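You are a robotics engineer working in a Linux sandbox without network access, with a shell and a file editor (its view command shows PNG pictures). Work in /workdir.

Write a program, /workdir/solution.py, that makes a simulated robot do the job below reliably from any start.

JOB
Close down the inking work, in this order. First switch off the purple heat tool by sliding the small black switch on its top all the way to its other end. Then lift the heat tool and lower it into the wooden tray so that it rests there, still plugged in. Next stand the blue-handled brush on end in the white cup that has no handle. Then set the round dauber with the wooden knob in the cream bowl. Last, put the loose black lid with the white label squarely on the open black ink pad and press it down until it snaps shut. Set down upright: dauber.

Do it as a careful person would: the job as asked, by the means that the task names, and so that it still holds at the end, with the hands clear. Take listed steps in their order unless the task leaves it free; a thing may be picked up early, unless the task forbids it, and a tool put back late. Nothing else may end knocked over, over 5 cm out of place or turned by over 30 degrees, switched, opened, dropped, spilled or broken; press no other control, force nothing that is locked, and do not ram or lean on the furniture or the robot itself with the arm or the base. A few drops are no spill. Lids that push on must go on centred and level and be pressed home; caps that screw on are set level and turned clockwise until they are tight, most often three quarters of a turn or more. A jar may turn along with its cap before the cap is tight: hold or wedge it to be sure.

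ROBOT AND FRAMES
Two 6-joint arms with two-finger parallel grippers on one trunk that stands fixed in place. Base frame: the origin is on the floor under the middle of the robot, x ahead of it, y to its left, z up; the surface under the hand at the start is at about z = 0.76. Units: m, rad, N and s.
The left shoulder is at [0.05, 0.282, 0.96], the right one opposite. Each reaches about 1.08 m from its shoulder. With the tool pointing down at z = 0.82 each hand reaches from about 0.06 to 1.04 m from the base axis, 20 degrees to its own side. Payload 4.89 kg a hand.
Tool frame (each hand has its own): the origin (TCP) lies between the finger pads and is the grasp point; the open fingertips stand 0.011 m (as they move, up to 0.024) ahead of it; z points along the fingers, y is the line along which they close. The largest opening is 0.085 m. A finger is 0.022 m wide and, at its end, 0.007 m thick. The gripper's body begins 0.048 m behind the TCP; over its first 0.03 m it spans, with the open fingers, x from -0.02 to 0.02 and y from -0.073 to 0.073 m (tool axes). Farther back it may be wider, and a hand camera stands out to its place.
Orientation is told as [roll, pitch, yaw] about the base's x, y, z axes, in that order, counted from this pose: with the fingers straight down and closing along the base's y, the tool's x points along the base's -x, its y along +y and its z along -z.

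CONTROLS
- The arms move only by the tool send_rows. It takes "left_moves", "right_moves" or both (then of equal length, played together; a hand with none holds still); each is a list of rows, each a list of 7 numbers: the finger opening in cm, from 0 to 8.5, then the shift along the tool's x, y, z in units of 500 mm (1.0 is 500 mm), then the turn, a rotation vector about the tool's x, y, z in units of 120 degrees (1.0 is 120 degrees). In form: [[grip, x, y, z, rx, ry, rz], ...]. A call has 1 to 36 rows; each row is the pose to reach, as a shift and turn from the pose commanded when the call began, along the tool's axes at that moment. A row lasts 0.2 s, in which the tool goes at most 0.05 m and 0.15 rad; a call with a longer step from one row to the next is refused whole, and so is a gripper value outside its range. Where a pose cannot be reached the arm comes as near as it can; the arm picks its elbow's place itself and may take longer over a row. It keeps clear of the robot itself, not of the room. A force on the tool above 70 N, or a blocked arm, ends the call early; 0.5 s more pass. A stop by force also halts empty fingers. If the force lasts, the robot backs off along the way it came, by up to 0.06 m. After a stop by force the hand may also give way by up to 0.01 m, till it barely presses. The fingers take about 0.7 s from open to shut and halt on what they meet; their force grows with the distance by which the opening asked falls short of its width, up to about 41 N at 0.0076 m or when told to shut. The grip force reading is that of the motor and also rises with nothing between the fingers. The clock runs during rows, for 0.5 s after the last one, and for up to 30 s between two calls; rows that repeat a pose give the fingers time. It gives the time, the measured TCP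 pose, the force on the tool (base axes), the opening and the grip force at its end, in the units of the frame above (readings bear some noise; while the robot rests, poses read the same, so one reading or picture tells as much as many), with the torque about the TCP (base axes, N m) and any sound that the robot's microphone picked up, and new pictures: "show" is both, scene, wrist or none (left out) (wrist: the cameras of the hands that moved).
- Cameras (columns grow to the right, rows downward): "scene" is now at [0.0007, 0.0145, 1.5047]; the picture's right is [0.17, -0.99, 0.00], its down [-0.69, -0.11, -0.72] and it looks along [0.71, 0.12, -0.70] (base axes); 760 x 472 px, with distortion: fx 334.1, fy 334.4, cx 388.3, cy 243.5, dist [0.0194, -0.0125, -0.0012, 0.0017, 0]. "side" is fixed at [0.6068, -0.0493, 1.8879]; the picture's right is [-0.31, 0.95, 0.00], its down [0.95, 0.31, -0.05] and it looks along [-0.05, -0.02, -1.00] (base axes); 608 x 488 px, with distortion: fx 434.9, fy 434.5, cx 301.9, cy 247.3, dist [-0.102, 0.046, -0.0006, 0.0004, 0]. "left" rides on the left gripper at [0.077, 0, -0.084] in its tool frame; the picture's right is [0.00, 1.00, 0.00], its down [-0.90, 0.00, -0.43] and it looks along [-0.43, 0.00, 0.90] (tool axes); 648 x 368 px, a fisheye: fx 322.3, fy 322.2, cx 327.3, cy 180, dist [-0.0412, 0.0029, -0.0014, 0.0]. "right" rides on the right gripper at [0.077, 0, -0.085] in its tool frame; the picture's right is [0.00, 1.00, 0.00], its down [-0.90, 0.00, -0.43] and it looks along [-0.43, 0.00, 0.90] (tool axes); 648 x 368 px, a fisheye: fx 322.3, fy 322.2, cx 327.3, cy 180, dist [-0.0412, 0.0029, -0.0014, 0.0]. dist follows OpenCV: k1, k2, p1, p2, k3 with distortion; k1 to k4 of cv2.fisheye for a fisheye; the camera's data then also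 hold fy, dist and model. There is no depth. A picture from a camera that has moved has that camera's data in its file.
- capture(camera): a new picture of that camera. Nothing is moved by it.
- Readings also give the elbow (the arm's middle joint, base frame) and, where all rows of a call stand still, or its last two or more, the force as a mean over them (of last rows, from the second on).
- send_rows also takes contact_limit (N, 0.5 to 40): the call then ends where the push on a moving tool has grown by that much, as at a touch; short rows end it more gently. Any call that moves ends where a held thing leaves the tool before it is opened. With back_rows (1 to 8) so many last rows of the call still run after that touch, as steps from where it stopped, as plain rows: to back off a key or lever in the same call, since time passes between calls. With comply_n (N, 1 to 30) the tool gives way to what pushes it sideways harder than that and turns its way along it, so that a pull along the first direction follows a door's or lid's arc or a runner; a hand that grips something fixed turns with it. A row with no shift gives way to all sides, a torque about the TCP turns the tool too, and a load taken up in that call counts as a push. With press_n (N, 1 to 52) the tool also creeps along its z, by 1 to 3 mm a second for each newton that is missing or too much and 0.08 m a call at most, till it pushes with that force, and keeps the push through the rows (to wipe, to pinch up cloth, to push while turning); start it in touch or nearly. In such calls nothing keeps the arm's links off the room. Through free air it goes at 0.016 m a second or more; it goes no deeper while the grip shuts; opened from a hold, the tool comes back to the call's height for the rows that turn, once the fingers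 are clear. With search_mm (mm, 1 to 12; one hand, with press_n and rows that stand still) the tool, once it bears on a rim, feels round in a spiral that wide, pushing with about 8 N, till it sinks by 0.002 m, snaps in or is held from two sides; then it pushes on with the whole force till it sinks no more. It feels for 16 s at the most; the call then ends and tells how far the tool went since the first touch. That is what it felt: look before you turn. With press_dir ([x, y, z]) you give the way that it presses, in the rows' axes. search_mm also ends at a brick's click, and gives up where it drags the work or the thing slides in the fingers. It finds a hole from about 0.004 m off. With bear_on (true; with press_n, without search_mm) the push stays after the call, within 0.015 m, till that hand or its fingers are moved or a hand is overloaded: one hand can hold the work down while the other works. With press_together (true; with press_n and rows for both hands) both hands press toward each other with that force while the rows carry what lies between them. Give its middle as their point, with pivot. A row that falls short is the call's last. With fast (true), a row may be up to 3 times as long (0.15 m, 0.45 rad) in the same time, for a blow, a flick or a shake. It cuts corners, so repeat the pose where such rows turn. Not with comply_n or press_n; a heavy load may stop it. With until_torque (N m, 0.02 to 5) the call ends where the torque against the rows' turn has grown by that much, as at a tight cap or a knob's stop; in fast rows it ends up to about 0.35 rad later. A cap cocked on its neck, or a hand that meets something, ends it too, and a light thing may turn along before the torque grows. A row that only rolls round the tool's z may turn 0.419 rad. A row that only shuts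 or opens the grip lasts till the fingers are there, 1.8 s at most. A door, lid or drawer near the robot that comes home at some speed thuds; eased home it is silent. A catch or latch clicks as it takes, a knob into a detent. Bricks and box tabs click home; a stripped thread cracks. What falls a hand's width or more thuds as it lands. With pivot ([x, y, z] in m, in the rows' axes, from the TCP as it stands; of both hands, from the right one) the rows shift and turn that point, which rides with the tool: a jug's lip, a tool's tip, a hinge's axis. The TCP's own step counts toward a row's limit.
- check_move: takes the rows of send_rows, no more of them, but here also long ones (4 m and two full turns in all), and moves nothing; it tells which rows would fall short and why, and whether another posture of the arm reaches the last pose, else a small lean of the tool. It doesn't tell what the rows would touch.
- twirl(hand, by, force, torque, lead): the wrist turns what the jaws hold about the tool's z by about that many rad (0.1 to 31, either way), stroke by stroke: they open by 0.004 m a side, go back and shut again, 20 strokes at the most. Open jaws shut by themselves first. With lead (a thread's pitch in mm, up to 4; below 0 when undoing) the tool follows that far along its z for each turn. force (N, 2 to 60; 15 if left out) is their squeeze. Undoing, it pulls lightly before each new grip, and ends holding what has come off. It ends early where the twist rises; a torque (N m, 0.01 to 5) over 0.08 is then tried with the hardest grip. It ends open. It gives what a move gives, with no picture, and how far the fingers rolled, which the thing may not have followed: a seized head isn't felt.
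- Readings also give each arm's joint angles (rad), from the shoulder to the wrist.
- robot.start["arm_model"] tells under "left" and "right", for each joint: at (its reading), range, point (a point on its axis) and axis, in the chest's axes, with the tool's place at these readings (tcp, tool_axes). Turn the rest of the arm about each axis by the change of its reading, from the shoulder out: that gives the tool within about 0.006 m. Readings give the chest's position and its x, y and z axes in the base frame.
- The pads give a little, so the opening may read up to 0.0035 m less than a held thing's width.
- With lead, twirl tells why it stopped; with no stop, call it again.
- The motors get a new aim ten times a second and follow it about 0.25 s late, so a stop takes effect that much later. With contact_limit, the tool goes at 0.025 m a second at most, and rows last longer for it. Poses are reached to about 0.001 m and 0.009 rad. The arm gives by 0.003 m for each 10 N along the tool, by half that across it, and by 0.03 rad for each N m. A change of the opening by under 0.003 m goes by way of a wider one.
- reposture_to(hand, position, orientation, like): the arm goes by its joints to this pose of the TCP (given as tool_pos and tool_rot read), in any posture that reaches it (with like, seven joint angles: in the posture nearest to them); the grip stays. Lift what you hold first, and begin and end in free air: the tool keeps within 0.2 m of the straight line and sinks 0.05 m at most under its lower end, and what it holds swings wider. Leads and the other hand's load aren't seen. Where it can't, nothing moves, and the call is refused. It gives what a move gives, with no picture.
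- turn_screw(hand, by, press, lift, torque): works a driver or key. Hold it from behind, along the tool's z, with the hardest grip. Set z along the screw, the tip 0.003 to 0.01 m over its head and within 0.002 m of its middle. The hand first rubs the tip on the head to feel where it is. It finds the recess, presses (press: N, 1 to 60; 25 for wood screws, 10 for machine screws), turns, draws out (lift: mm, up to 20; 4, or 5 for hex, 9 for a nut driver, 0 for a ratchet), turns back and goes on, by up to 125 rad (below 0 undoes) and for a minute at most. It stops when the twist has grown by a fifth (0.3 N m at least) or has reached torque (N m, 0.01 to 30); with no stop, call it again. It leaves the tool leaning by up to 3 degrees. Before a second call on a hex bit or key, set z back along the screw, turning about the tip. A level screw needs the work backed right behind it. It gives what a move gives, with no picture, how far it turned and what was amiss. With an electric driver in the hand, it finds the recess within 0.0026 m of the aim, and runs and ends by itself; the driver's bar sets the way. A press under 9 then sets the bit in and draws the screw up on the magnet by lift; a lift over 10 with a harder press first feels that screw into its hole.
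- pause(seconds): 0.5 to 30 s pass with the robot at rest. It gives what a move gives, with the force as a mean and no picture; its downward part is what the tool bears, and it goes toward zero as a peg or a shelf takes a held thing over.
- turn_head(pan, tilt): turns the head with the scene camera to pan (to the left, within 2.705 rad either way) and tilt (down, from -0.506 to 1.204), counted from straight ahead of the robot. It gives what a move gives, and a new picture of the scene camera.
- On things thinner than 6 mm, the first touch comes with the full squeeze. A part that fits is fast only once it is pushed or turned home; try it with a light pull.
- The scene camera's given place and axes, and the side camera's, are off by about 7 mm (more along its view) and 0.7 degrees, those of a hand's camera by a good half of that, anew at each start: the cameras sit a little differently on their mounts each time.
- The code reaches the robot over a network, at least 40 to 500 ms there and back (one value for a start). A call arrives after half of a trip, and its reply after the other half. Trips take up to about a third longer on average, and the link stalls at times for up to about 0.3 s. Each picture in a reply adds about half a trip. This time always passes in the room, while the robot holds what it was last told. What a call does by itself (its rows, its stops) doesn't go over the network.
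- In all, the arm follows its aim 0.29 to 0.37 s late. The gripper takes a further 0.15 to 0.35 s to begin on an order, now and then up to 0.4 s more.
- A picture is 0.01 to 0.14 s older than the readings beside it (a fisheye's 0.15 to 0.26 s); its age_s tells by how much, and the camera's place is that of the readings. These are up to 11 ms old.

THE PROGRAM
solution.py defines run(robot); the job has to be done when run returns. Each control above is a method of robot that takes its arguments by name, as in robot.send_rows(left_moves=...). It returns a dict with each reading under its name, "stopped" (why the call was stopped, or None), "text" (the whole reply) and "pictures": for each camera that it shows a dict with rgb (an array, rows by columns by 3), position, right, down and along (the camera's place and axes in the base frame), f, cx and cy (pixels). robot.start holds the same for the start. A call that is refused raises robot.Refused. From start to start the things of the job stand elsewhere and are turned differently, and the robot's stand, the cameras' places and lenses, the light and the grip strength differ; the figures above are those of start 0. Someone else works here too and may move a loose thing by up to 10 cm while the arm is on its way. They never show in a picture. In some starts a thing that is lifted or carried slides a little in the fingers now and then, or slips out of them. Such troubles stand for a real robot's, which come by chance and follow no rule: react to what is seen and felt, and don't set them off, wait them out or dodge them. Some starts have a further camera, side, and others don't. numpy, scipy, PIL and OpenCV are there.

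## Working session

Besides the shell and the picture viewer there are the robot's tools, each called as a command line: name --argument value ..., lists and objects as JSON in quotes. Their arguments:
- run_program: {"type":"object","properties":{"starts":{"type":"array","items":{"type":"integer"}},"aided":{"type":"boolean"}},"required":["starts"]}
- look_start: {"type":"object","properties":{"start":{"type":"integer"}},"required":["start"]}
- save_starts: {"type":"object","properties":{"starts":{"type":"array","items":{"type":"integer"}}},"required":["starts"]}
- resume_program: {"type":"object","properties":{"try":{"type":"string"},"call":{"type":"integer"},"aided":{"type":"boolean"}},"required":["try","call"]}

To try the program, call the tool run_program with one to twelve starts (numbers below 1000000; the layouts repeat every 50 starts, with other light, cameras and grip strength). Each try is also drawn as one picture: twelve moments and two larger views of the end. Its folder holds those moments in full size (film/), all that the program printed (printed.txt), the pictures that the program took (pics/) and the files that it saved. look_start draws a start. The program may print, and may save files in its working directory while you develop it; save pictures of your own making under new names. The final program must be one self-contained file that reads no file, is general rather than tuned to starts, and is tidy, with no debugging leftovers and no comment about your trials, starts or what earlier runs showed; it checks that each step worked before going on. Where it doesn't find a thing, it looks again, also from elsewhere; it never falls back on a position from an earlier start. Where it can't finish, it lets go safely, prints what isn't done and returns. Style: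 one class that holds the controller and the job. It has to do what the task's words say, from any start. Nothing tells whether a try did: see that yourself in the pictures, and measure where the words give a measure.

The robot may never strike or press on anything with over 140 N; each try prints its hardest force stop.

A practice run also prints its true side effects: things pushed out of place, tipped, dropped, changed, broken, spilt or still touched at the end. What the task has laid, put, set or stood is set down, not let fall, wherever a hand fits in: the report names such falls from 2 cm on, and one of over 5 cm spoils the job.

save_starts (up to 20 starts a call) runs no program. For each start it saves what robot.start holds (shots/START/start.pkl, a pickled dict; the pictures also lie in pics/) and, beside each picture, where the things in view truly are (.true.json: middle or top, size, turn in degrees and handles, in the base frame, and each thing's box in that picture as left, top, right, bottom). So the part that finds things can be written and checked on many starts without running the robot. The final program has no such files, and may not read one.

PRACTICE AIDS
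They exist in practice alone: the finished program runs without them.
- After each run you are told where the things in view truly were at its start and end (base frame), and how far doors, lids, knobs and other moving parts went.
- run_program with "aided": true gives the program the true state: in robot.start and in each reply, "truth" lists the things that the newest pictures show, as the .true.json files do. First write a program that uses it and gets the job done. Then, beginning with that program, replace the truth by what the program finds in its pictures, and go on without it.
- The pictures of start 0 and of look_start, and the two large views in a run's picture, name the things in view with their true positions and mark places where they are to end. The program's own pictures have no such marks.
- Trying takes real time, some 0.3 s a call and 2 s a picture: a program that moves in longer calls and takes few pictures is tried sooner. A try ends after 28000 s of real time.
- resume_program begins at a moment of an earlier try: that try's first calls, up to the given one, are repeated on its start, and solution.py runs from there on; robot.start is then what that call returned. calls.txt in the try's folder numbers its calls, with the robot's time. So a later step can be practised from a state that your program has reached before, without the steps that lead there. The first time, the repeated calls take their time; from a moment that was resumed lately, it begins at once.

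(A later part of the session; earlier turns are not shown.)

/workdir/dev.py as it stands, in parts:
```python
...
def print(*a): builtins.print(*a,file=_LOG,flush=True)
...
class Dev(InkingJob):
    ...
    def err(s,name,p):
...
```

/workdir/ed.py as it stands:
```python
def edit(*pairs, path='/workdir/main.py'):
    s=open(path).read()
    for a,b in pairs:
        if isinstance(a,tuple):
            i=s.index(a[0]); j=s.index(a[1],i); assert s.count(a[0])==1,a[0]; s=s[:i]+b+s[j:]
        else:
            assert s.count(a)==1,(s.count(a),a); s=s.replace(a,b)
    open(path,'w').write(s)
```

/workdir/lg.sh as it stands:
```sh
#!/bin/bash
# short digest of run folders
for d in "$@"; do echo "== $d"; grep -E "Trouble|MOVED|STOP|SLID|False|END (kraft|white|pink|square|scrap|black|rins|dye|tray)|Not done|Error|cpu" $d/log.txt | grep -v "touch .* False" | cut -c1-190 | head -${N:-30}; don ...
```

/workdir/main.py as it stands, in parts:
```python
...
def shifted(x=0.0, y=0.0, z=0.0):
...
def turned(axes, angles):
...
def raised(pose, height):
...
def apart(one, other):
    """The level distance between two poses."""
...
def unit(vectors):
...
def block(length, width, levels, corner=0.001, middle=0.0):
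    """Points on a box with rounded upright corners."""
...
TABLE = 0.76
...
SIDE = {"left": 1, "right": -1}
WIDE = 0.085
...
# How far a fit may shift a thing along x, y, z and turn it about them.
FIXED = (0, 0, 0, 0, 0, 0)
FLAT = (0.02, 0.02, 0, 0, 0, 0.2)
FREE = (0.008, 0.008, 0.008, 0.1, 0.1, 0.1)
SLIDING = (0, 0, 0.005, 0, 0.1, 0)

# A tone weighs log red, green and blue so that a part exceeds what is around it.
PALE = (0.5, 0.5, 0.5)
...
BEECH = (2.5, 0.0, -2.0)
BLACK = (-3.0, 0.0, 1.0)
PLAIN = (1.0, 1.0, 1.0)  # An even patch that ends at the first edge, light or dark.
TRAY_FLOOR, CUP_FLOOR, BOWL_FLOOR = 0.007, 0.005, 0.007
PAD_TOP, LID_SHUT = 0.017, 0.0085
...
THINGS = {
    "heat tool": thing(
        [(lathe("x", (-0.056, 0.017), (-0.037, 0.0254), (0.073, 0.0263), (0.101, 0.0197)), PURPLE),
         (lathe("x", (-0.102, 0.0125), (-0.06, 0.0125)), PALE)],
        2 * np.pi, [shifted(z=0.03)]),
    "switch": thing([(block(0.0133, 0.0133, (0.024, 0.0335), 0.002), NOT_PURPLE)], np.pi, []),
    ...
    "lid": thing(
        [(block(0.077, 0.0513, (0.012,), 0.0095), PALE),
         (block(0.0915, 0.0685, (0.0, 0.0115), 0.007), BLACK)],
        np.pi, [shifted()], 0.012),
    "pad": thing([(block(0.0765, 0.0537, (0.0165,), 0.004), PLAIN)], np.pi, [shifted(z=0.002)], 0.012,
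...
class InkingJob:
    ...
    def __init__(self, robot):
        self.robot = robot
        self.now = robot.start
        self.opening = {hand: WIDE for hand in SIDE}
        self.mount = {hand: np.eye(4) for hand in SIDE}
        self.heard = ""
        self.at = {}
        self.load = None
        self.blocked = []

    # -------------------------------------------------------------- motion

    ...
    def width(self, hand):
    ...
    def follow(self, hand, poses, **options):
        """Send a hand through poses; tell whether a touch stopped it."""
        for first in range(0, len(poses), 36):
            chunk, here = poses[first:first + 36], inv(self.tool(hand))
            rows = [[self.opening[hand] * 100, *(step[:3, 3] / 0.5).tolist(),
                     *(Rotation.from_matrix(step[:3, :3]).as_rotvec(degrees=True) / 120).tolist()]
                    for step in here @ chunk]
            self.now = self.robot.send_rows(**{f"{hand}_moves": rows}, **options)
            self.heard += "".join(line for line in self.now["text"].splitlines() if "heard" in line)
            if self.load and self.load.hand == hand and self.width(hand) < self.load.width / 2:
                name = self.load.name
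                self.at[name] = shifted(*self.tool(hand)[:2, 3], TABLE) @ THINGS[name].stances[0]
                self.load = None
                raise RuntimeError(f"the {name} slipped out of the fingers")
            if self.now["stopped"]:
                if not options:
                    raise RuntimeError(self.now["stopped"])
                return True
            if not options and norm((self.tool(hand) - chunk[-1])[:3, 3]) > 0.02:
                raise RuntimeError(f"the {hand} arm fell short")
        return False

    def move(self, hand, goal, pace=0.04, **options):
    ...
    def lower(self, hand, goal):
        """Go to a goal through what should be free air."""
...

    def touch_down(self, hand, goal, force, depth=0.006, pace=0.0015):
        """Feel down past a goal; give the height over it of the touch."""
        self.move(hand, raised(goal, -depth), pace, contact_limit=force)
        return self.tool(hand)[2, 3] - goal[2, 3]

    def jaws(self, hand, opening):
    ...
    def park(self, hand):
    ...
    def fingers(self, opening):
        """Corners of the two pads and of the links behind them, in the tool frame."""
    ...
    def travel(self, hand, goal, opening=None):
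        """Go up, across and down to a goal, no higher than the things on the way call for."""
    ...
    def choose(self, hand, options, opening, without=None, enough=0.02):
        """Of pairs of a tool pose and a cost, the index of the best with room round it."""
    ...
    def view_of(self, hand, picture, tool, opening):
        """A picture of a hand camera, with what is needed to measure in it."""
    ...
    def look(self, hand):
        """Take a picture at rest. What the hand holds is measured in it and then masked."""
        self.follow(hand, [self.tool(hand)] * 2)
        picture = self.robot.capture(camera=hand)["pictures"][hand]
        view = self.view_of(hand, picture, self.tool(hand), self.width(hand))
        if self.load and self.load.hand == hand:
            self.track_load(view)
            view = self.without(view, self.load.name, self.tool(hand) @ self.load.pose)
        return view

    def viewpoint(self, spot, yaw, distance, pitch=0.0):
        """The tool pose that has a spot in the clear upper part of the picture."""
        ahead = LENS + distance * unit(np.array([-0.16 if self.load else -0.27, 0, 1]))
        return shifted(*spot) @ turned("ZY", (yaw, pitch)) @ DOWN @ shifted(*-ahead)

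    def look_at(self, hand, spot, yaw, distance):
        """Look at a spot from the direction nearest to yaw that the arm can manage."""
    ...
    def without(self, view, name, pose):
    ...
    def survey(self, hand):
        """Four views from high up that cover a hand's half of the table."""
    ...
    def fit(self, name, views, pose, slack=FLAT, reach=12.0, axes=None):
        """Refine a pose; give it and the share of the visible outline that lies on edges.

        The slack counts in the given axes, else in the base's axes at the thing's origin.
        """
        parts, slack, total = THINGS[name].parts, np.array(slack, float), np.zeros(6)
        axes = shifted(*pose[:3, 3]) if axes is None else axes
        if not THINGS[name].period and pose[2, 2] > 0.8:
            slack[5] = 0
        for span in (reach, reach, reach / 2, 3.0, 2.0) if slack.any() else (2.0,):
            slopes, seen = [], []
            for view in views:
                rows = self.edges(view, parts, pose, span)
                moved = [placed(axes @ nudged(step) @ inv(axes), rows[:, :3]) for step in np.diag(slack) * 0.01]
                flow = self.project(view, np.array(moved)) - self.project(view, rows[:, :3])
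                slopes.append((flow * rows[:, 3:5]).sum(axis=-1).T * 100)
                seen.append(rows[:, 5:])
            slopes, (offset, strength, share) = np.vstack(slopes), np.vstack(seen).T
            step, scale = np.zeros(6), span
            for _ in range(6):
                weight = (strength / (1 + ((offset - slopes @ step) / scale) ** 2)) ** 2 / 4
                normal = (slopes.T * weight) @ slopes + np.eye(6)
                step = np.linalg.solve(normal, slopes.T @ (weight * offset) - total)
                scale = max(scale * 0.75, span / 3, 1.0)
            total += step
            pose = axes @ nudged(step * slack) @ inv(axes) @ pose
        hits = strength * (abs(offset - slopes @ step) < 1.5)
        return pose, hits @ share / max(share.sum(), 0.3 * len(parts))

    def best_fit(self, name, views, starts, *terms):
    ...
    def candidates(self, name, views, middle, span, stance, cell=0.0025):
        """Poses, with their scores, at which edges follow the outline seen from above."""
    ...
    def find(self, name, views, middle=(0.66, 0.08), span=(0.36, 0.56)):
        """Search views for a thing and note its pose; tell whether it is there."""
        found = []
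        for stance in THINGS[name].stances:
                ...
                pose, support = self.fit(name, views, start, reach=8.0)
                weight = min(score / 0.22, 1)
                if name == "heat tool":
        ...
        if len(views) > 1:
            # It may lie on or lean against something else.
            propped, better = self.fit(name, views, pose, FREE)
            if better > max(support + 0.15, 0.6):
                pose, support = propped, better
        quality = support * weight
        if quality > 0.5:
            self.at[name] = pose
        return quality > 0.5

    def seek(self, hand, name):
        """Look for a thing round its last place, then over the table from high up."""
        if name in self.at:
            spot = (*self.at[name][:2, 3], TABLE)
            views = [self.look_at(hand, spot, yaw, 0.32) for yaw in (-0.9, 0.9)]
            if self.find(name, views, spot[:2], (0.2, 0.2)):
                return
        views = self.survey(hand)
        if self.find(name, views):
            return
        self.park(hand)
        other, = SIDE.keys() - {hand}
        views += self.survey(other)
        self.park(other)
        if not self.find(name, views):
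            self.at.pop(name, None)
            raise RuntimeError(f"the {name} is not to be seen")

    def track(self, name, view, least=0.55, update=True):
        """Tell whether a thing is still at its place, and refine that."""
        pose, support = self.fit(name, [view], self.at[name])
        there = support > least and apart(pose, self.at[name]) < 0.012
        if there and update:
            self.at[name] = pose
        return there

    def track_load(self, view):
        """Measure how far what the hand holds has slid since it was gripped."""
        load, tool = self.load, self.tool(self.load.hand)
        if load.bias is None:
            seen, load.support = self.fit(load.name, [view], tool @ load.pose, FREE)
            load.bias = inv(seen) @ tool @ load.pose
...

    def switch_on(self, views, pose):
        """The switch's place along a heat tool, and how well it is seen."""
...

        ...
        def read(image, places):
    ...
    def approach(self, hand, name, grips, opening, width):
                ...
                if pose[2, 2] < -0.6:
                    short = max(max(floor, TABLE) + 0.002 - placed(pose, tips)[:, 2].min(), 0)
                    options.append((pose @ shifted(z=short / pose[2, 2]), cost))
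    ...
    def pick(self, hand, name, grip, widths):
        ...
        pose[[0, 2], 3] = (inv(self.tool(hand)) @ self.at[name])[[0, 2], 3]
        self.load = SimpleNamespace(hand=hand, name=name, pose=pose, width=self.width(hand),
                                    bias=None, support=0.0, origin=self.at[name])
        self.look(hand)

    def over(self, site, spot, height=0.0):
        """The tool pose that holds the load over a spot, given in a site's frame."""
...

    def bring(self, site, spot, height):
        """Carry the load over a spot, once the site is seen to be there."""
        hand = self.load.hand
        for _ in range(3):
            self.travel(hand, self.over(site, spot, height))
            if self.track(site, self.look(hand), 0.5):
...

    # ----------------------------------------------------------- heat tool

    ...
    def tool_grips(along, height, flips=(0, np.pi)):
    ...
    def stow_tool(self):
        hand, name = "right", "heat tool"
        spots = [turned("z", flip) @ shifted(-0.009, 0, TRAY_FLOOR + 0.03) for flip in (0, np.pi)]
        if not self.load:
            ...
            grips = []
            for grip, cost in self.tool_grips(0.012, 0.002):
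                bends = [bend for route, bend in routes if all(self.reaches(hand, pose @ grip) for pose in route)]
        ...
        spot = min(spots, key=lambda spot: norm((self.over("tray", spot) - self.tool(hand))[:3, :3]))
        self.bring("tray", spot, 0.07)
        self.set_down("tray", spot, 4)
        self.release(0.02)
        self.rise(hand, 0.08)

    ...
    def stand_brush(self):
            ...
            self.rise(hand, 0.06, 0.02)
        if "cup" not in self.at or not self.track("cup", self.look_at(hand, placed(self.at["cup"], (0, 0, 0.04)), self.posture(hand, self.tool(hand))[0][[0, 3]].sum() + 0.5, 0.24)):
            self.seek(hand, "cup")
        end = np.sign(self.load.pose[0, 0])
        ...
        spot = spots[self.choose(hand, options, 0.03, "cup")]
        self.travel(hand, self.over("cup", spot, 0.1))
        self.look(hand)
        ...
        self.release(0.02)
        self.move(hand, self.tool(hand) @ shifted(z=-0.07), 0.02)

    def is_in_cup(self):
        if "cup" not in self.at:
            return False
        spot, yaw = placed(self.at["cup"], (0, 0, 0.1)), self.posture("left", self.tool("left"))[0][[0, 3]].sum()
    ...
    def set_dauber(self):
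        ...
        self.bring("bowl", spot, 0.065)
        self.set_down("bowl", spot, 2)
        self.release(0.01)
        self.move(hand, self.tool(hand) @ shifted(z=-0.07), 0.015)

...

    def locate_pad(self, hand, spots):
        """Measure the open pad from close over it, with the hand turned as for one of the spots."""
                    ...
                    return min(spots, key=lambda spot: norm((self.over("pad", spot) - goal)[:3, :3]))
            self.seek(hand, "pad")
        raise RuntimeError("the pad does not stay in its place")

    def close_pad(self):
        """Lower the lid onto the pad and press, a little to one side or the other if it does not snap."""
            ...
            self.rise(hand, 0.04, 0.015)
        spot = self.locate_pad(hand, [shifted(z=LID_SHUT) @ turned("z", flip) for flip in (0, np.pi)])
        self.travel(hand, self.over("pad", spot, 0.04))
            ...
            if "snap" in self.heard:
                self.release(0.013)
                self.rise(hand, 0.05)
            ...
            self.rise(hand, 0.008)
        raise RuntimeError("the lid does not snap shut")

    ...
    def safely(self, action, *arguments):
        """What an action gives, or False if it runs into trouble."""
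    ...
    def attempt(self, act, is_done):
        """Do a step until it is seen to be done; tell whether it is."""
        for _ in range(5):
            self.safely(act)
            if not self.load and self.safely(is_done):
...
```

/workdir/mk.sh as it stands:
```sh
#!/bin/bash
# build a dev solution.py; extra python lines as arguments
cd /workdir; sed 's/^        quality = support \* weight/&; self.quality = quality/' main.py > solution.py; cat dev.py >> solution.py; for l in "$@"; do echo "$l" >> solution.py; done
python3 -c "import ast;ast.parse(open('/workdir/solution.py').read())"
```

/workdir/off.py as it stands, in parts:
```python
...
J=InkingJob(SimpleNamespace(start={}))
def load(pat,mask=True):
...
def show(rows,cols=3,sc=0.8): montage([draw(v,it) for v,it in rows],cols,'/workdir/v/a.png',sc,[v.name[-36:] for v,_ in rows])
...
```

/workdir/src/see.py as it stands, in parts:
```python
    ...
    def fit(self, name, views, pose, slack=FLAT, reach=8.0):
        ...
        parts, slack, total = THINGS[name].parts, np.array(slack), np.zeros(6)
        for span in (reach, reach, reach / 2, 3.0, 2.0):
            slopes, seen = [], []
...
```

```bash
cd /workdir && python3 - <<'E'
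from ed import edit
edit(
('''FIXED = (0, 0, 0, 0, 0, 0)
''',''),
('''SLIDING = (0, 0, 0.005, 0, 0.1, 0)
''','''GRIPPED = (0.005, 0.001, 0.008, 0.03, 0.1, 0.03)
'''),
('''BLACK = (-3.0''','''LABEL = (2.5, 0.0, -1.7)
BLACK = (-3.0'''),
('''[(block(0.077, 0.0513, (0.012,), 0.0095), PALE),''','''[(block(0.0768, 0.0509, (0.012,), 0.0095), LABEL),'''),
('''        np.pi, [shifted()], 0.012),''','''        np.pi, [shifted(), shifted(z=PAD_TOP)], 0.012),'''),
('''        self.blocked = []
''','''        self.blocked = []
        self.strictness = dict.fromkeys(THINGS, 1.0)
'''),
('''            if self.load and self.load.hand == hand and self.width(hand) < self.load.width / 2:
''','''            lost = "left the tool" in (self.now["stopped"] or "")
            if self.load and self.load.hand == hand and (lost or self.width(hand) < self.load.width / 2):
'''),
(('''        """Take a picture at rest.''','''    def viewpoint('''),'''        """Take a picture at rest. What the hand holds is masked, as it is and as if it had sunk."""
        self.follow(hand, [self.tool(hand)] * 2)
        picture = self.robot.capture(camera=hand)["pictures"][hand]
        view = self.view_of(hand, picture, self.tool(hand), self.width(hand))
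        if self.load and self.load.hand == hand:
            if self.load.name == "lid":
                self.measure_load(view)
            for sunk in (0, 0.008):
                view = self.without(view, self.load.name, raised(self.tool(hand) @ self.load.pose, -sunk))
        return view

'''),
('''for span in (reach, reach, reach / 2, 3.0, 2.0) if slack.any() else (2.0,):''','''for span in (reach, reach, reach / 2, 3.0, 2.0):'''),
(('''                weight = min(score / 0.22, 1)''','''    def switch_on('''),'''                # It may lie on or lean against something else.
                propped, better = self.fit(name, views, pose, FREE)
                if better > max(support + 0.15, 0.6):
                    pose, support = propped, better
                if name == "heat tool":
                    support *= 0.8 + 0.2 * self.switch_on(views, pose)[1]
                found.append((support * min(score / 0.22, 1), pose))
        quality, pose = max(found, key=lambda entry: entry[0])
        if quality > 0.5:
            self.at[name] = pose
        return quality > 0.5

    def seek(self, hand, name):
        """Look for a thing round its last place, then over the table from high up."""
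        if name in self.at:
            last = self.at[name]
            views = [self.look_at(hand, (*last[:2, 3], TABLE), yaw, 0.3) for yaw in (-1.3, 0, 1.3)]
            if self.find(name, views, last[:2, 3], (0.15, 0.15)):
                # If it has not moved, the view that missed it was a poor one.
                self.strictness[name] *= 0.6 if apart(last, self.at[name]) < 0.008 else 1
                return
        views = self.survey(hand)
        if self.find(name, views):
            return
        self.park(hand)
        other, = SIDE.keys() - {hand}
        views += self.survey(other)
        self.park(other)
        if not self.find(name, views):
            self.at.pop(name, None)
            raise RuntimeError(f"the {name} is not to be seen")

    def track(self, name, view, least=0.55, update=True):
        """Tell whether a thing is still at its place, and refine that."""
        pose, support = self.fit(name, [view], self.at[name])
        there = support > least * self.strictness[name] and apart(pose, self.at[name]) < 0.012
        if there and update and support > least:
            self.at[name] = pose
        return there

    def measure_load(self, view):
        """Measure how the thing in the hand sits between the fingers."""
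        tool = self.tool(self.load.hand)
        starts = [raised(tool @ self.load.pose, -sunk) for sunk in (0, 0.005, -0.005)]
        pose, support = self.best_fit(self.load.name, [view], starts, GRIPPED, 12.0, tool)
        if support > 0.5:
            self.load.pose = inv(tool) @ pose

'''),
('''max(floor, TABLE) + 0.002 -''','''max(floor, TABLE) + 0.0005 -'''),
('''width=self.width(hand),
                                    bias=None, support=0.0, origin=self.at[name])
        self.look(hand)
''','''width=self.width(hand), origin=self.at[name])
        self.strictness[name] = 1.0
'''),
(('''    def bring(self''','''    # ----------------------------------------------------------- heat tool'''),'''    def bring(self, site, spot, height, ahead=0.0):
        """Carry the load over a spot, once the site is seen to be there.

        The look is taken from a place ahead of that, toward the camera's side of the hand.
        """
        hand = self.load.hand
        for _ in range(3):
            if site not in self.at:
                self.seek(hand, site)
            goal = self.over(site, spot, height)
            self.travel(hand, shifted(*unit(goal[:2, 0]) * ahead) @ goal)
            if self.track(site, self.look(hand), 0.5):
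                self.move(hand, self.over(site, spot, height), 0.02)
                return
            self.seek(hand, site)
        raise RuntimeError(f"the {site} does not stay in its place")

    def set_down(self, site, spot, force, gap):
        """Lower the load onto a spot until it bears, and let go."""
        hand = self.load.hand
        self.lower(hand, self.over(site, spot, 0.03))
        if not self.track(site, self.look(hand), 0.3, update=False):
            raise RuntimeError(f"the {site} has been moved")
        self.touch_down(hand, self.over(site, spot), force, 0.008)
        self.release(self.at[site] @ spot, gap)

    def release(self, pose, gap):
        """Open the fingers by a gap and note the pose in which the load stays."""
        hand, self.at[self.load.name], self.load = self.load.hand, pose, None
        self.jaws(hand, min(self.width(hand) + gap, WIDE))

    def put_back(self):
        """Set the load down where it came from."""
        hand, goal = self.load.hand, self.load.origin @ inv(self.load.pose)
        self.travel(hand, raised(goal, 0.025))
        self.touch_down(hand, goal, 2, 0.025)
        self.release(self.load.origin, 0.015)

'''),
('''        hand, self.at[self.load.name], self.load = self.load.hand, pose, None
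''','''        hand = self.load.hand
        self.at[self.load.name], self.load = pose, None
'''),
('shifted(-0.009, 0, TRAY_FLOOR + 0.03)','shifted(-0.015, 0, TRAY_FLOOR + 0.03)'),
('self.tool_grips(0.012, 0.002)','self.tool_grips(0.012, -0.003)'),
('''        self.bring("tray", spot, 0.07)
        self.set_down("tray", spot, 4)
        self.release(0.02)
''','''        self.bring("tray", spot, 0.07, -0.055)
        self.set_down("tray", spot, 7, 0.02)
'''),
(('''        if "cup" not in self.at or not self.track''','''            self.seek(hand, "cup")'''),'''        if "cup" not in self.at:
'''),
(('''        self.travel(hand, self.over("cup", spot, 0.1))''','''        self.move(hand, self.tool(hand) @ shifted(z=-0.07), 0.02)'''),'''        self.bring("cup", spot, 0.1, 0.09)
        if self.move(hand, self.over("cup", spot, 0.035), 0.004, contact_limit=2):
            raise RuntimeError("the brush met the cup's rim")
        self.set_down("cup", spot, 1.5, 0.02)
'''),
('''        self.set_down("bowl", spot, 2)
        self.release(0.01)
''','''        self.set_down("bowl", spot, 2, 0.01)
'''),
(('''    def locate_pad(''','''    def close_pad('''),''),
(('''        spot = self.locate_pad(''','''        self.heard = ""
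        for x, y'''),'''        if "pad" not in self.at:
            self.seek(hand, "pad")
        spots = [shifted(z=LID_SHUT) @ turned("z", flip) for flip in (0, np.pi)]
        spot = spots[self.choose(hand, [(self.over("pad", spot), 0) for spot in spots], WIDE, "pad")]
        self.bring("pad", spot, 0.055, -0.03)
        self.lower(hand, self.over("pad", spot, 0.018))
        self.look(hand)
'''),
('''                self.release(0.013)''','''                self.release(self.tool(hand) @ self.load.pose, 0.013)'''),
('''        raise RuntimeError("the lid does not snap shut")''','''        self.seek(hand, "pad")
        raise RuntimeError("the lid does not snap shut")'''),
('for _ in range(5):\n            self.safely(act)','for _ in range(8):\n            self.safely(act)'),
)
s=open('dev.py').read()
i=s.index("    def track_load("); j=s.index("    def touch_down")
s=s[:i]+'''    def measure_load(s,view):
        s.finding=1; super().measure_load(view); s.finding=0
    def look(s,hand):
        v=super().look(hand); L=s.load
        if L and L.hand==hand:
            T=s.tool(hand); print('  ',s.tag,'load',L.name,round(s.sup,2) if L.name=='lid' else '',s.err(L.name,T@L.pose),'w',round(s.width(hand)*1000,1))
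        return v
'''+s[j:]
open('dev.py','w').write(s)
E
sed -i 's|sed .s/^        quality = support .*/. main.py|sed '"'"'s/^        quality, pose = max(found.*/\&; self.quality = quality/'"'"' main.py|' mk.sh; ./mk.sh; grep -n "self.quality" solution.py; sed -i 's/|SLID//' lg.sh
```

```text
588:        quality, pose = max(found, key=lambda entry: entry[0]); self.quality = quality
```

run_program --starts '[6,8,10,1,5,13,14,15]' --aided true

```text
start 6: the program ran to its end; ended at 530 s after 249 calls; force stops 0; side effects: none; picture: runs/012_start6/film.png
truly, at the start (base frame, m): heat tool switch middle [0.8, -0.312, 0.82], slid to 0.012 (shut 0.0, open 0.012); heat tool middle [0.799, -0.312, 0.788], turned 38.0 degrees; tray for finished cards middle [0.516, -0.163, 0.772], turned -172.0 degrees; wash brush middle [0.526, 0.012, 0.765], turned 140.0 degrees; rinsing cup middle [0.581, 0.255, 0.8], turned -119.0 degrees; ink dauber middle [0.81, 0.191, 0.814], turned -90.0 degrees; dye bowl middle [0.448, 0.398, 0.782], turned -21.0 degrees; black ink pad middle [0.81, 0.191, 0.771], turned -74.0 degrees; heat tool cord middle [0.708, -0.404, 0.765]; heat tool plug middle [0.845, -0.473, 0.835], turned 180.0 degrees; kraft backing card middle [0.685, -0.4, 0.76], turned -86.0 degrees; square acrylic block middle [0.702, 0.178, 0.77], turned -77.0 degrees; long lettering stamp middle [0.702, 0.178, 0.764], turned 103.0 degrees; white tag middle [0.69, -0.26, 0.76], turned -96.0 degrees; pink ledger card middle [0.766, 0.383, 0.763], turned -82.0 degrees; task lamp plug middle [0.955, -0.473, 0.835], turned 180.0 degrees
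truly, at the end (base frame, m): heat tool switch middle [0.522, -0.162, 0.826], slid to 0.0 (shut 0.0, open 0.012); heat tool middle [0.509, -0.165, 0.794], turned 10.0 degrees; tray for finished cards middle [0.516, -0.163, 0.772], turned -172.0 degrees; wash brush middle [0.604, 0.255, 0.838], turned -179.0 degrees; rinsing cup middle [0.581, 0.255, 0.8], turned -119.0 degrees; ink dauber middle [0.447, 0.397, 0.802], turned -90.0 degrees; dye bowl middle [0.448, 0.398, 0.782], turned -21.0 degrees; black ink pad middle [0.811, 0.189, 0.771], turned -74.0 degrees; heat tool cord middle [0.579, -0.397, 0.765]
truly, parts that move: heat tool switch slides from 0 (shut) to 12 (open) mm: 12 at the start, -0 to 12 on the way, 0 at the end

start 8: the program ran to its end; ended at 332 s after 188 calls; force stops 0; side effects: none; picture: runs/012_start8/film.png
truly, at the start (base frame, m): heat tool switch middle [0.86, -0.351, 0.82], slid to 0.012 (shut 0.0, open 0.012); heat tool middle [0.861, -0.351, 0.788], turned -167.0 degrees; tray for finished cards middle [0.583, -0.233, 0.772], turned -10.0 degrees; wash brush middle [0.517, 0.046, 0.765], turned -56.0 degrees; rinsing cup middle [0.66, -0.068, 0.8], turned -89.0 degrees; ink dauber middle [0.86, 0.141, 0.814], turned -90.0 degrees; dye bowl middle [0.543, 0.284, 0.782], turned -142.0 degrees; black ink pad middle [0.86, 0.141, 0.771], turned -74.0 degrees; white tag middle [0.74, -0.31, 0.76], turned -96.0 degrees; heat tool cord middle [0.612, -0.485, 0.765]; ink pad lid middle [0.77, -0.09, 0.766], turned -90.0 degrees; kraft backing card middle [0.735, -0.45, 0.76], turned -86.0 degrees; square acrylic block middle [0.752, 0.128, 0.77], turned -77.0 degrees; long lettering stamp middle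 [0.752, 0.128, 0.764], turned 103.0 degrees
truly, at the end (base frame, m): heat tool switch middle [0.581, -0.234, 0.828], slid to 0.0 (shut 0.0, open 0.012); heat tool middle [0.594, -0.236, 0.796], turned 172.0 degrees; tray for finished cards middle [0.585, -0.233, 0.772], turned -10.0 degrees; wash brush middle [0.642, -0.085, 0.839], turned -135.0 degrees; rinsing cup middle [0.66, -0.068, 0.8], turned -89.0 degrees; ink dauber middle [0.543, 0.285, 0.802], turned -96.0 degrees; dye bowl middle [0.543, 0.284, 0.782], turned -142.0 degrees; black ink pad middle [0.86, 0.141, 0.771], turned -73.0 degrees; heat tool cord middle [0.53, -0.454, 0.759]
truly, parts that move: heat tool switch slides from 0 (shut) to 12 (open) mm: 12 at the start, -0 to 12 on the way, 0 at the end

start 10: the program ran to its end; ended at 570 s after 250 calls; force stops 0; side effects: none; picture: runs/012_start10/film.png
truly, at the start (base frame, m): heat tool switch middle [0.873, -0.41, 0.82], slid to 0.012 (shut 0.0, open 0.012); heat tool middle [0.872, -0.411, 0.788], turned 29.0 degrees; tray for finished cards middle [0.63, -0.185, 0.772], turned 86.0 degrees; wash brush middle [0.587, 0.1, 0.765], turned 111.0 degrees; rinsing cup middle [0.463, -0.101, 0.8], turned 63.0 degrees; ink dauber middle [0.859, 0.141, 0.814], turned -90.0 degrees; dye bowl middle [0.528, 0.298, 0.782], turned 85.0 degrees; black ink pad middle [0.859, 0.141, 0.771], turned -74.0 degrees; square acrylic block middle [0.752, 0.129, 0.77], turned -77.0 degrees; long lettering stamp middle [0.752, 0.129, 0.764], turned 103.0 degrees; ink pad lid middle [0.77, -0.09, 0.766], turned -90.0 degrees; pink ledger card middle [0.815, 0.333, 0.763], turned -82.0 degrees
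truly, at the end (base frame, m): heat tool switch middle [0.636, -0.182, 0.829], slid to 0.0 (shut 0.0, open 0.012); heat tool middle [0.632, -0.17, 0.797], turned -93.0 degrees; tray for finished cards middle [0.63, -0.184, 0.772], turned 86.0 degrees; wash brush middle [0.484, -0.121, 0.849], turned -45.0 degrees; rinsing cup middle [0.463, -0.101, 0.8], turned 63.0 degrees; ink dauber middle [0.53, 0.298, 0.802], turned -89.0 degrees; dye bowl middle [0.528, 0.298, 0.782], turned 85.0 degrees; black ink pad middle [0.86, 0.143, 0.771], turned -73.0 degrees; heat tool cord middle [0.619, -0.469, 0.77]
truly, parts that move: heat tool switch slides from 0 (shut) to 12 (open) mm: 12 at the start, -0 to 12 on the way, 0 at the end

start 1: the program ran to its end; ended at 341 s after 199 calls; force stops 0; side effects: none; picture: runs/012_start1/film.png
truly, at the start (base frame, m): heat tool switch middle [0.796, -0.243, 0.82], slid to 0.012 (shut 0.0, open 0.012); heat tool middle [0.796, -0.244, 0.788], turned 83.0 degrees; tray for finished cards middle [0.57, -0.202, 0.773], turned -164.0 degrees; wash brush middle [0.578, -0.028, 0.765], turned 2.0 degrees; rinsing cup middle [0.572, 0.098, 0.8], turned -2.0 degrees; ink dauber middle [0.81, 0.191, 0.814], turned -90.0 degrees; dye bowl middle [0.413, 0.179, 0.782], turned -86.0 degrees; black ink pad middle [0.81, 0.191, 0.771], turned -74.0 degrees; white tag middle [0.69, -0.26, 0.76], turned -96.0 degrees; square acrylic block middle [0.702, 0.178, 0.77], turned -77.0 degrees; long lettering stamp middle [0.702, 0.178, 0.764], turned 103.0 degrees; heat tool cord middle [0.689, -0.37, 0.766]; ink pad lid middle [0.72, -0.04, 0.766], turned -90.0 degrees; kraft backing card middle [0.685,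 -0.4, 0.76], turned -86.0 degrees; pink ledger card middle [0.766, 0.383, 0.763], turned -82.0 degrees
truly, at the end (base frame, m): heat tool switch middle [0.557, -0.2, 0.83], slid to 0.0 (shut 0.0, open 0.012); heat tool middle [0.547, -0.208, 0.798], turned 17.0 degrees; tray for finished cards middle [0.571, -0.202, 0.773], turned -164.0 degrees; wash brush middle [0.6, 0.107, 0.848], turned 17.0 degrees; rinsing cup middle [0.572, 0.098, 0.8], turned -2.0 degrees; ink dauber middle [0.413, 0.179, 0.802], turned -90.0 degrees; dye bowl middle [0.413, 0.179, 0.782], turned -86.0 degrees; black ink pad middle [0.81, 0.191, 0.771], turned -73.0 degrees; heat tool cord middle [0.625, -0.413, 0.77]; kraft backing card middle [0.646, -0.431, 0.76], turned -54.0 degrees
truly, parts that move: heat tool switch slides from 0 (shut) to 12 (open) mm: 12 at the start, -0 to 12 on the way, 0 at the end

start 5: the program ran to its end; ended at 364 s after 205 calls; force stops 0; side effects: none; picture: runs/012_start5/film.png
truly, at the start (base frame, m): heat tool switch middle [0.762, -0.228, 0.82], slid to 0.012 (shut 0.0, open 0.012); heat tool middle [0.761, -0.228, 0.788], turned 42.0 degrees; tray for finished cards middle [0.503, -0.098, 0.772], turned -135.0 degrees; wash brush middle [0.35, 0.308, 0.765], turned -90.0 degrees; rinsing cup middle [0.517, 0.23, 0.8], turned -174.0 degrees; ink dauber middle [0.759, 0.241, 0.814], turned -90.0 degrees; dye bowl middle [0.432, 0.417, 0.782], turned -83.0 degrees; black ink pad middle [0.759, 0.241, 0.771], turned -74.0 degrees; square acrylic block middle [0.652, 0.229, 0.77], turned -77.0 degrees; long lettering stamp middle [0.652, 0.229, 0.764], turned 103.0 degrees; white tag middle [0.64, -0.21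, 0.76], turned -96.0 degrees; pink ledger card middle [0.715, 0.433, 0.763], turned -82.0 degrees; ink pad lid middle [0.67, 0.01, 0.766], turned -90.0 degrees; heat tool cord middle [0.665, -0.336, 0.765]
truly, at the end (base frame, m): heat tool switch middle [0.502, -0.101, 0.829], slid to 0.0 (shut 0.0, open 0.012); heat tool middle [0.493, -0.11, 0.797], turned 45.0 degrees; tray for finished cards middle [0.502, -0.099, 0.772], turned -135.0 degrees; wash brush middle [0.546, 0.23, 0.848], turned 1.0 degrees; rinsing cup middle [0.517, 0.23, 0.8], turned -174.0 degrees; ink dauber middle [0.432, 0.417, 0.802], turned -90.0 degrees; dye bowl middle [0.432, 0.417, 0.782], turned -83.0 degrees; black ink pad middle [0.759, 0.239, 0.771], turned -74.0 degrees; heat tool cord middle [0.562, -0.317, 0.766]; kraft backing card middle [0.635, -0.35, 0.76], turned -86.0 degrees
truly, parts that move: heat tool switch slides from 0 (shut) to 12 (open) mm: 12 at the start, -0 to 12 on the way, 0 at the end

start 13: the program ran to its end; ended at 367 s after 202 calls; force stops 0; side effects: none; picture: runs/012_start13/film.png
truly, at the start (base frame, m): heat tool switch middle [0.84, -0.31, 0.82], slid to 0.012 (shut 0.0, open 0.012); heat tool middle [0.839, -0.309, 0.788], turned -77.0 degrees; tray for finished cards middle [0.556, -0.145, 0.772], turned -27.0 degrees; wash brush middle [0.474, 0.143, 0.765], turned 125.0 degrees; rinsing cup middle [0.626, 0.184, 0.8], turned 76.0 degrees; ink dauber middle [0.86, 0.191, 0.814], turned -90.0 degrees; dye bowl middle [0.518, 0.435, 0.782], turned 171.0 degrees; black ink pad middle [0.86, 0.191, 0.771], turned -74.0 degrees; square acrylic block middle [0.752, 0.178, 0.77], turned -77.0 degrees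; long lettering stamp middle [0.752, 0.178, 0.764], turned 103.0 degrees; white tag middle [0.74, -0.26, 0.76], turned -96.0 degrees; ink pad lid middle [0.77, -0.04, 0.766], turned -90.0 degrees; pink ledger card middle [0.816, 0.383, 0.763], turned -82.0 degrees; kraft backing card middle [0.735, -0.4, 0.76], turned -86.0 degrees; heat tool cord middle [0.662, -0.454, 0.765]
truly, at the end (base frame, m): heat tool switch middle [0.562, -0.147, 0.826], slid to 0.0 (shut 0.0, open 0.012); heat tool middle [0.55, -0.141, 0.794], turned -25.0 degrees; tray for finished cards middle [0.556, -0.145, 0.772], turned -27.0 degrees; wash brush middle [0.654, 0.175, 0.848], turned -14.0 degrees; rinsing cup middle [0.626, 0.184, 0.8], turned 76.0 degrees; ink dauber middle [0.518, 0.435, 0.802], turned -90.0 degrees; dye bowl middle [0.518, 0.435, 0.782], turned 171.0 degrees; black ink pad middle [0.86, 0.191, 0.771], turned -73.0 degrees; heat tool cord middle [0.613, -0.414, 0.765]
truly, parts that move: heat tool switch slides from 0 (shut) to 12 (open) mm: 12 at the start, -0 to 12 on the way, 0 at the end

start 14: the program ran to its end; ended at 426 s after 215 calls; force stops 0; side effects: none; picture: runs/012_start14/film.png
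truly, at the start (base frame, m): heat tool switch middle [0.801, -0.33, 0.82], slid to 0.012 (shut 0.0, open 0.012); heat tool middle [0.801, -0.329, 0.788], turned -76.0 degrees; tray for finished cards middle [0.556, -0.194, 0.772], turned 13.0 degrees; wash brush middle [0.646, 0.02, 0.765], turned -13.0 degrees; rinsing cup middle [0.484, 0.042, 0.8], turned 77.0 degrees; ink dauber middle [0.86, 0.141, 0.814], turned -90.0 degrees; dye bowl middle [0.601, 0.21, 0.782], turned 9.0 degrees; black ink pad middle [0.86, 0.141, 0.771], turned -74.0 degrees; square acrylic block middle [0.752, 0.128, 0.77], turned -77.0 degrees; long lettering stamp middle [0.752, 0.128, 0.764], turned 103.0 degrees; white tag middle [0.74, -0.31, 0.76], turned -96.0 degrees; heat tool cord middle [0.655, -0.502, 0.765]; kraft backing card middle [0.735, -0.45, 0.76], turned -86.0 degrees; pink ledger card middle [0.816, 0.333, 0.763], turned -82.0 degrees
truly, at the end (base frame, m): heat tool switch middle [0.551, -0.188, 0.827], slid to 0.0 (shut 0.0, open 0.012); heat tool middle [0.564, -0.188, 0.795], turned -166.0 degrees; tray for finished cards middle [0.557, -0.194, 0.772], turned 13.0 degrees; wash brush middle [0.509, 0.027, 0.848], turned -31.0 degrees; rinsing cup middle [0.484, 0.042, 0.8], turned 77.0 degrees; ink dauber middle [0.601, 0.209, 0.802], turned -90.0 degrees; dye bowl middle [0.601, 0.21, 0.782], turned 9.0 degrees; black ink pad middle [0.86, 0.141, 0.771], turned -73.0 degrees; heat tool cord middle [0.533, -0.489, 0.761]
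truly, parts that move: heat tool switch slides from 0 (shut) to 12 (open) mm: 12 at the start, -0 to 12 on the way, 0 at the end

start 15: the program ran to its end; ended at 401 s after 215 calls; force stops 0; side effects: none; picture: runs/012_start15/film.png
truly, at the start (base frame, m): heat tool switch middle [0.749, -0.332, 0.82], slid to 0.012 (shut 0.0, open 0.012); heat tool middle [0.749, -0.331, 0.788], turned -105.0 degrees; tray for finished cards middle [0.58, -0.23, 0.772], turned -90.0 degrees; wash brush middle [0.467, 0.032, 0.765], turned -23.0 degrees; rinsing cup middle [0.435, -0.077, 0.8], turned -102.0 degrees; ink dauber middle [0.81, 0.141, 0.814], turned -90.0 degrees; dye bowl middle [0.534, 0.355, 0.782], turned 130.0 degrees; black ink pad middle [0.81, 0.141, 0.771], turned -74.0 degrees; white tag middle [0.69, -0.31, 0.76], turned -96.0 degrees; square acrylic block middle [0.702, 0.128, 0.77], turned -77.0 degrees; kraft backing card middle [0.685, -0.45, 0.76], turned -86.0 degrees; long lettering stamp middle [0.702, 0.128, 0.764], turned 103.0 degrees; heat tool cord middle [0.585, -0.508, 0.765]; heat tool plug middle [0.845, -0.523, 0.835], turned 180.0 degrees; ink pad lid middle [0.72, -0.09, 0.766], turned -90.0 degrees; pink ledger card middle [0.766, 0.333, 0.763], turned -82.0 degrees
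truly, at the end (base frame, m): heat tool switch middle [0.579, -0.235, 0.826], slid to 0.0 (shut 0.0, open 0.012); heat tool middle [0.579, -0.222, 0.794], turned -88.0 degrees; tray for finished cards middle [0.58, -0.229, 0.772], turned -90.0 degrees; wash brush middle [0.456, -0.097, 0.848], turned -44.0 degrees; rinsing cup middle [0.435, -0.077, 0.8], turned -102.0 degrees; ink dauber middle [0.534, 0.356, 0.802], turned -90.0 degrees; dye bowl middle [0.534, 0.355, 0.782], turned 130.0 degrees; black ink pad middle [0.811, 0.142, 0.771], turned -74.0 degrees; heat tool cord middle [0.549, -0.49, 0.765]
truly, parts that move: heat tool switch slides from 0 (shut) to 12 (open) mm: 12 at the start, -0 to 12 on the way, 0 at the end
```

```bash
cd /workdir && N=16 ./lg.sh runs/012_start*
```

```text
== runs/012_start1
   MOVED kraft backing card [0.685, -0.4, 0.76] -86.0 -> [0.656, -0.401, 0.76] -67.0 0
   24 c85 stow_tool-bring track tray False 0.44 err [-6.1 -0.1 -0.5] -1.3 tilt 0
   MOVED kraft backing card [0.656, -0.401, 0.76] -67.0 -> [0.658, -0.415, 0.76] -63.0 0
   MOVED kraft backing card [0.658, -0.415, 0.76] -63.0 -> [0.65, -0.426, 0.76] -55.0 0
   MOVED kraft backing card [0.65, -0.426, 0.76] -55.0 -> [0.646, -0.43, 0.76] -54.0 0
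END kraft backing card moved 50 turned 32 [0.646, -0.431, 0.76] 0 
cpu 32 t 341.2 pics 50
== runs/012_start10
   MOVED kraft backing card [0.735, -0.45, 0.76] -86.0 -> [0.73, -0.448, 0.76] -85.0 0
   43 c175 close_pad-bring track pad False 0.29 err [  8.1 501.1 -13.6] 71.7 tilt 0
   STOP stopped in row 14 (left hand): the held thing left the tool; the commanded pose is now the measured one
Trouble: the lid slipped out of the fingers.
   46 c186 close_pad-approach track lid False 0.28 err [-94.1 -15.4  -9.5] 43.1 tilt 4
   53 c213 close_pad-bring track pad False 0.29 err [  9.3 502.  -13.6] 73.4 tilt 0
   56 c222 seek-look_at find pad False 0.5 
END kraft backing card moved 5 turned 1 [0.73, -0.448, 0.76] 0 
cpu 35 t 569.3 pics 64
== runs/012_start13
   30 c116 stand_brush-bring track cup False 0.32 err [-0.5  0.2  0. ] 0.0 tilt 0
cpu 32 t 367.2 pics 50
== runs/012_start14
   43 c176 close_pad-bring track pad False 0.34 err [  3.3 501.9 -13.6] 74.1 tilt 0
   46 c185 seek-look_at find pad False 0.47 
cpu 33 t 426.1 pics 54
== runs/012_start15
   43 c176 close_pad-bring track pad False 0.24 err [  1.1 486.9  -0.5] 71.9 tilt 0
   46 c185 seek-look_at find pad False 0.48 
cpu 34 t 400.8 pics 54
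== runs/012_start5
   MOVED white tag [0.64, -0.21, 0.76] -96.0 -> [0.638, -0.214, 0.76] -96.0 0
   MOVED white tag [0.638, -0.214, 0.76] -96.0 -> [0.609, -0.234, 0.76] -97.0 0
   MOVED white tag [0.609, -0.234, 0.76] -97.0 -> [0.582, -0.245, 0.76] -111.0 0
   30 c120 stand_brush-bring track cup False 0.34 err [-0.5  0.2  0. ] 0.0 tilt 0
END white tag moved 69 turned 15 [0.582, -0.247, 0.76] 0 
cpu 32 t 363.9 pics 50
== runs/012_start6
   STOP stopped in row 10 (right hand): the held thing left the tool; the commanded pose is now the measured one
Trouble: the heat tool slipped out of the fingers.
   24 c90 is_in_tray-look_at track heat tool False 0.48 err [ 25.6 -34.6   0. ] -25.1 tilt 0
   29 c105 stow_tool-approach track heat tool False 0.16 err [ 30.3 -23.5   0. ] -18.4 tilt 0
   42 c160 stand_brush-bring track cup False 0.47 err [1.4 0.4 0. ] 0.0 tilt 0
cpu 36 t 530.1 pics 62
== runs/012_start8
cpu 30 t 332.4 pics 46
```

```bash
cd /workdir && timeout 500 python3 - <<'E'
from off import *
rows=[]
for s in (10,15):
    vs=load(f'012_start{s}/0?_')+load(f'012_start{s}/1[01]_')
    for v in vs[:6]: v.camera=v.given@pickle.load(open(glob.glob(f'runs/012_start{s}/12_*')[0],'rb'))['mount']*0+v.camera
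    Pl=load(f'012_start{s}/30_')[0]; Pr=load(f'012_start{s}/12_')[0]
    for k,v in enumerate(vs): v.camera=v.given@(inv(Pl.given)@Pl.camera if k<6 else inv(Pr.given)@Pr.camera)
    for start,score in J.candidates('pad',vs,(0.66,0.08),(0.36,0.56),shifted(z=0.002)):
        p,a=J.fit('pad',vs,start,reach=8.); q,b=J.fit('pad',vs,p,FREE); print(s,round(score,2),round(a,2),round(b,2),err(vs[-1],'pad',p))
    rows.append((vs[2],[('pad',Pl.at['pad'])]))
rows.append((load('012_start15/43_')[0],[]))
for s in (13,5,6):
    v=load(f'012_start{s}/*stand_brush-bring')[0]; rows.append((v,[('cup',v.at['cup'])]))
for s in (1,):
    v=load(f'012_start{s}/*stow_tool-bring')[0]; rows.append((v,[('tray',v.at['tray'])]))
for s in (1,5):
    v=load(f'012_start{s}/*close_pad-bring')[0]; rows.append((v,[('pad',v.at['pad'])]))
show(rows)
E
grep -h -E "bring track pad True|bring track cup|touch|snap|load lid" runs/012_start{1,5,8,13}/log.txt | grep -v "touch" | cut -c1-110
```

```text
10 0.22 0.69 0.86 [-14.8 480.6  -0.5] yaw 73.3 tilt 0/0
10 0.21 0.74 0.72 [ 1.6 -0.3 -0.5] yaw 0.8 tilt 0/0
10 0.18 0.65 0.7 [-103.3  481.4   -0.5] yaw 75.8 tilt 0/0
15 0.25 0.75 0.78 [-11.4 482.3  -0.5] yaw 72.8 tilt 0/0
15 0.21 0.59 0.65 [-113.8  471.3   -0.5] yaw -16.7 tilt 0/0
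15 0.2 0.82 0.84 [-0.4 -0.4 -0.5] yaw 1.0 tilt 0/0
   34 c123 stand_brush-bring track cup True 0.53 err [-0.7  0.3  0. ] 0.0 tilt 0
   47 c185 close_pad-bring load lid 0.96 err [ 0.4  0.1 -1.3] 0.1 tilt 1 w 68.9
   47 c185 close_pad-bring track pad True 0.85 err [ 0.4 -0.2 -0.5] 0.9 tilt 0
   48 c189 safely-close_pad load lid 0.91 err [ 0.2  0.2 -1.5] 0.0 tilt 0 w 68.9
   heard: snap
   30 c120 stand_brush-bring track cup False 0.34 err [-0.5  0.2  0. ] 0.0 tilt 0
   34 c132 stand_brush-bring track cup True 0.35 err [-0.6  0.   0. ] 0.0 tilt 0
   47 c190 close_pad-bring load lid 0.88 err [-0.6 -0.4  0. ] -0.3 tilt 1 w 69.1
   47 c190 close_pad-bring track pad True 0.81 err [-0.1  0.  -0.5] -0.4 tilt 0
   48 c194 safely-close_pad load lid 0.75 err [-0.5  0.1 -0. ] -0.2 tilt 0 w 69.1
   heard: snap
   30 c114 stand_brush-bring track cup True 1.0 err [0.5 0.1 0. ] 0.0 tilt 0
   43 c173 close_pad-bring load lid 0.94 err [ 0.5 -0.6 -1.5] 0.5 tilt 0 w 68.9
   43 c173 close_pad-bring track pad True 0.85 err [ 0.4 -0.7 -0.5] -0.4 tilt 0
   44 c177 safely-close_pad load lid 0.87 err [-0.1 -0.9 -1.2] 0.4 tilt 0 w 68.9
   heard: snap
   30 c116 stand_brush-bring track cup False 0.32 err [-0.5  0.2  0. ] 0.0 tilt 0
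   34 c128 stand_brush-bring track cup True 0.35 err [-0.2  0.1  0. ] 0.0 tilt 0
   47 c187 close_pad-bring load lid 0.93 err [ 0.5  0.2 -0.3] 0.3 tilt 0 w 68.7
   47 c187 close_pad-bring track pad True 1.0 err [ 0.4 -0.4 -0.5] 0.7 tilt 0
   48 c191 safely-close_pad load lid 0.89 err [ 0.9 -0.2 -0.9] 0.2 tilt 0 w 68.7
   heard: snap
```

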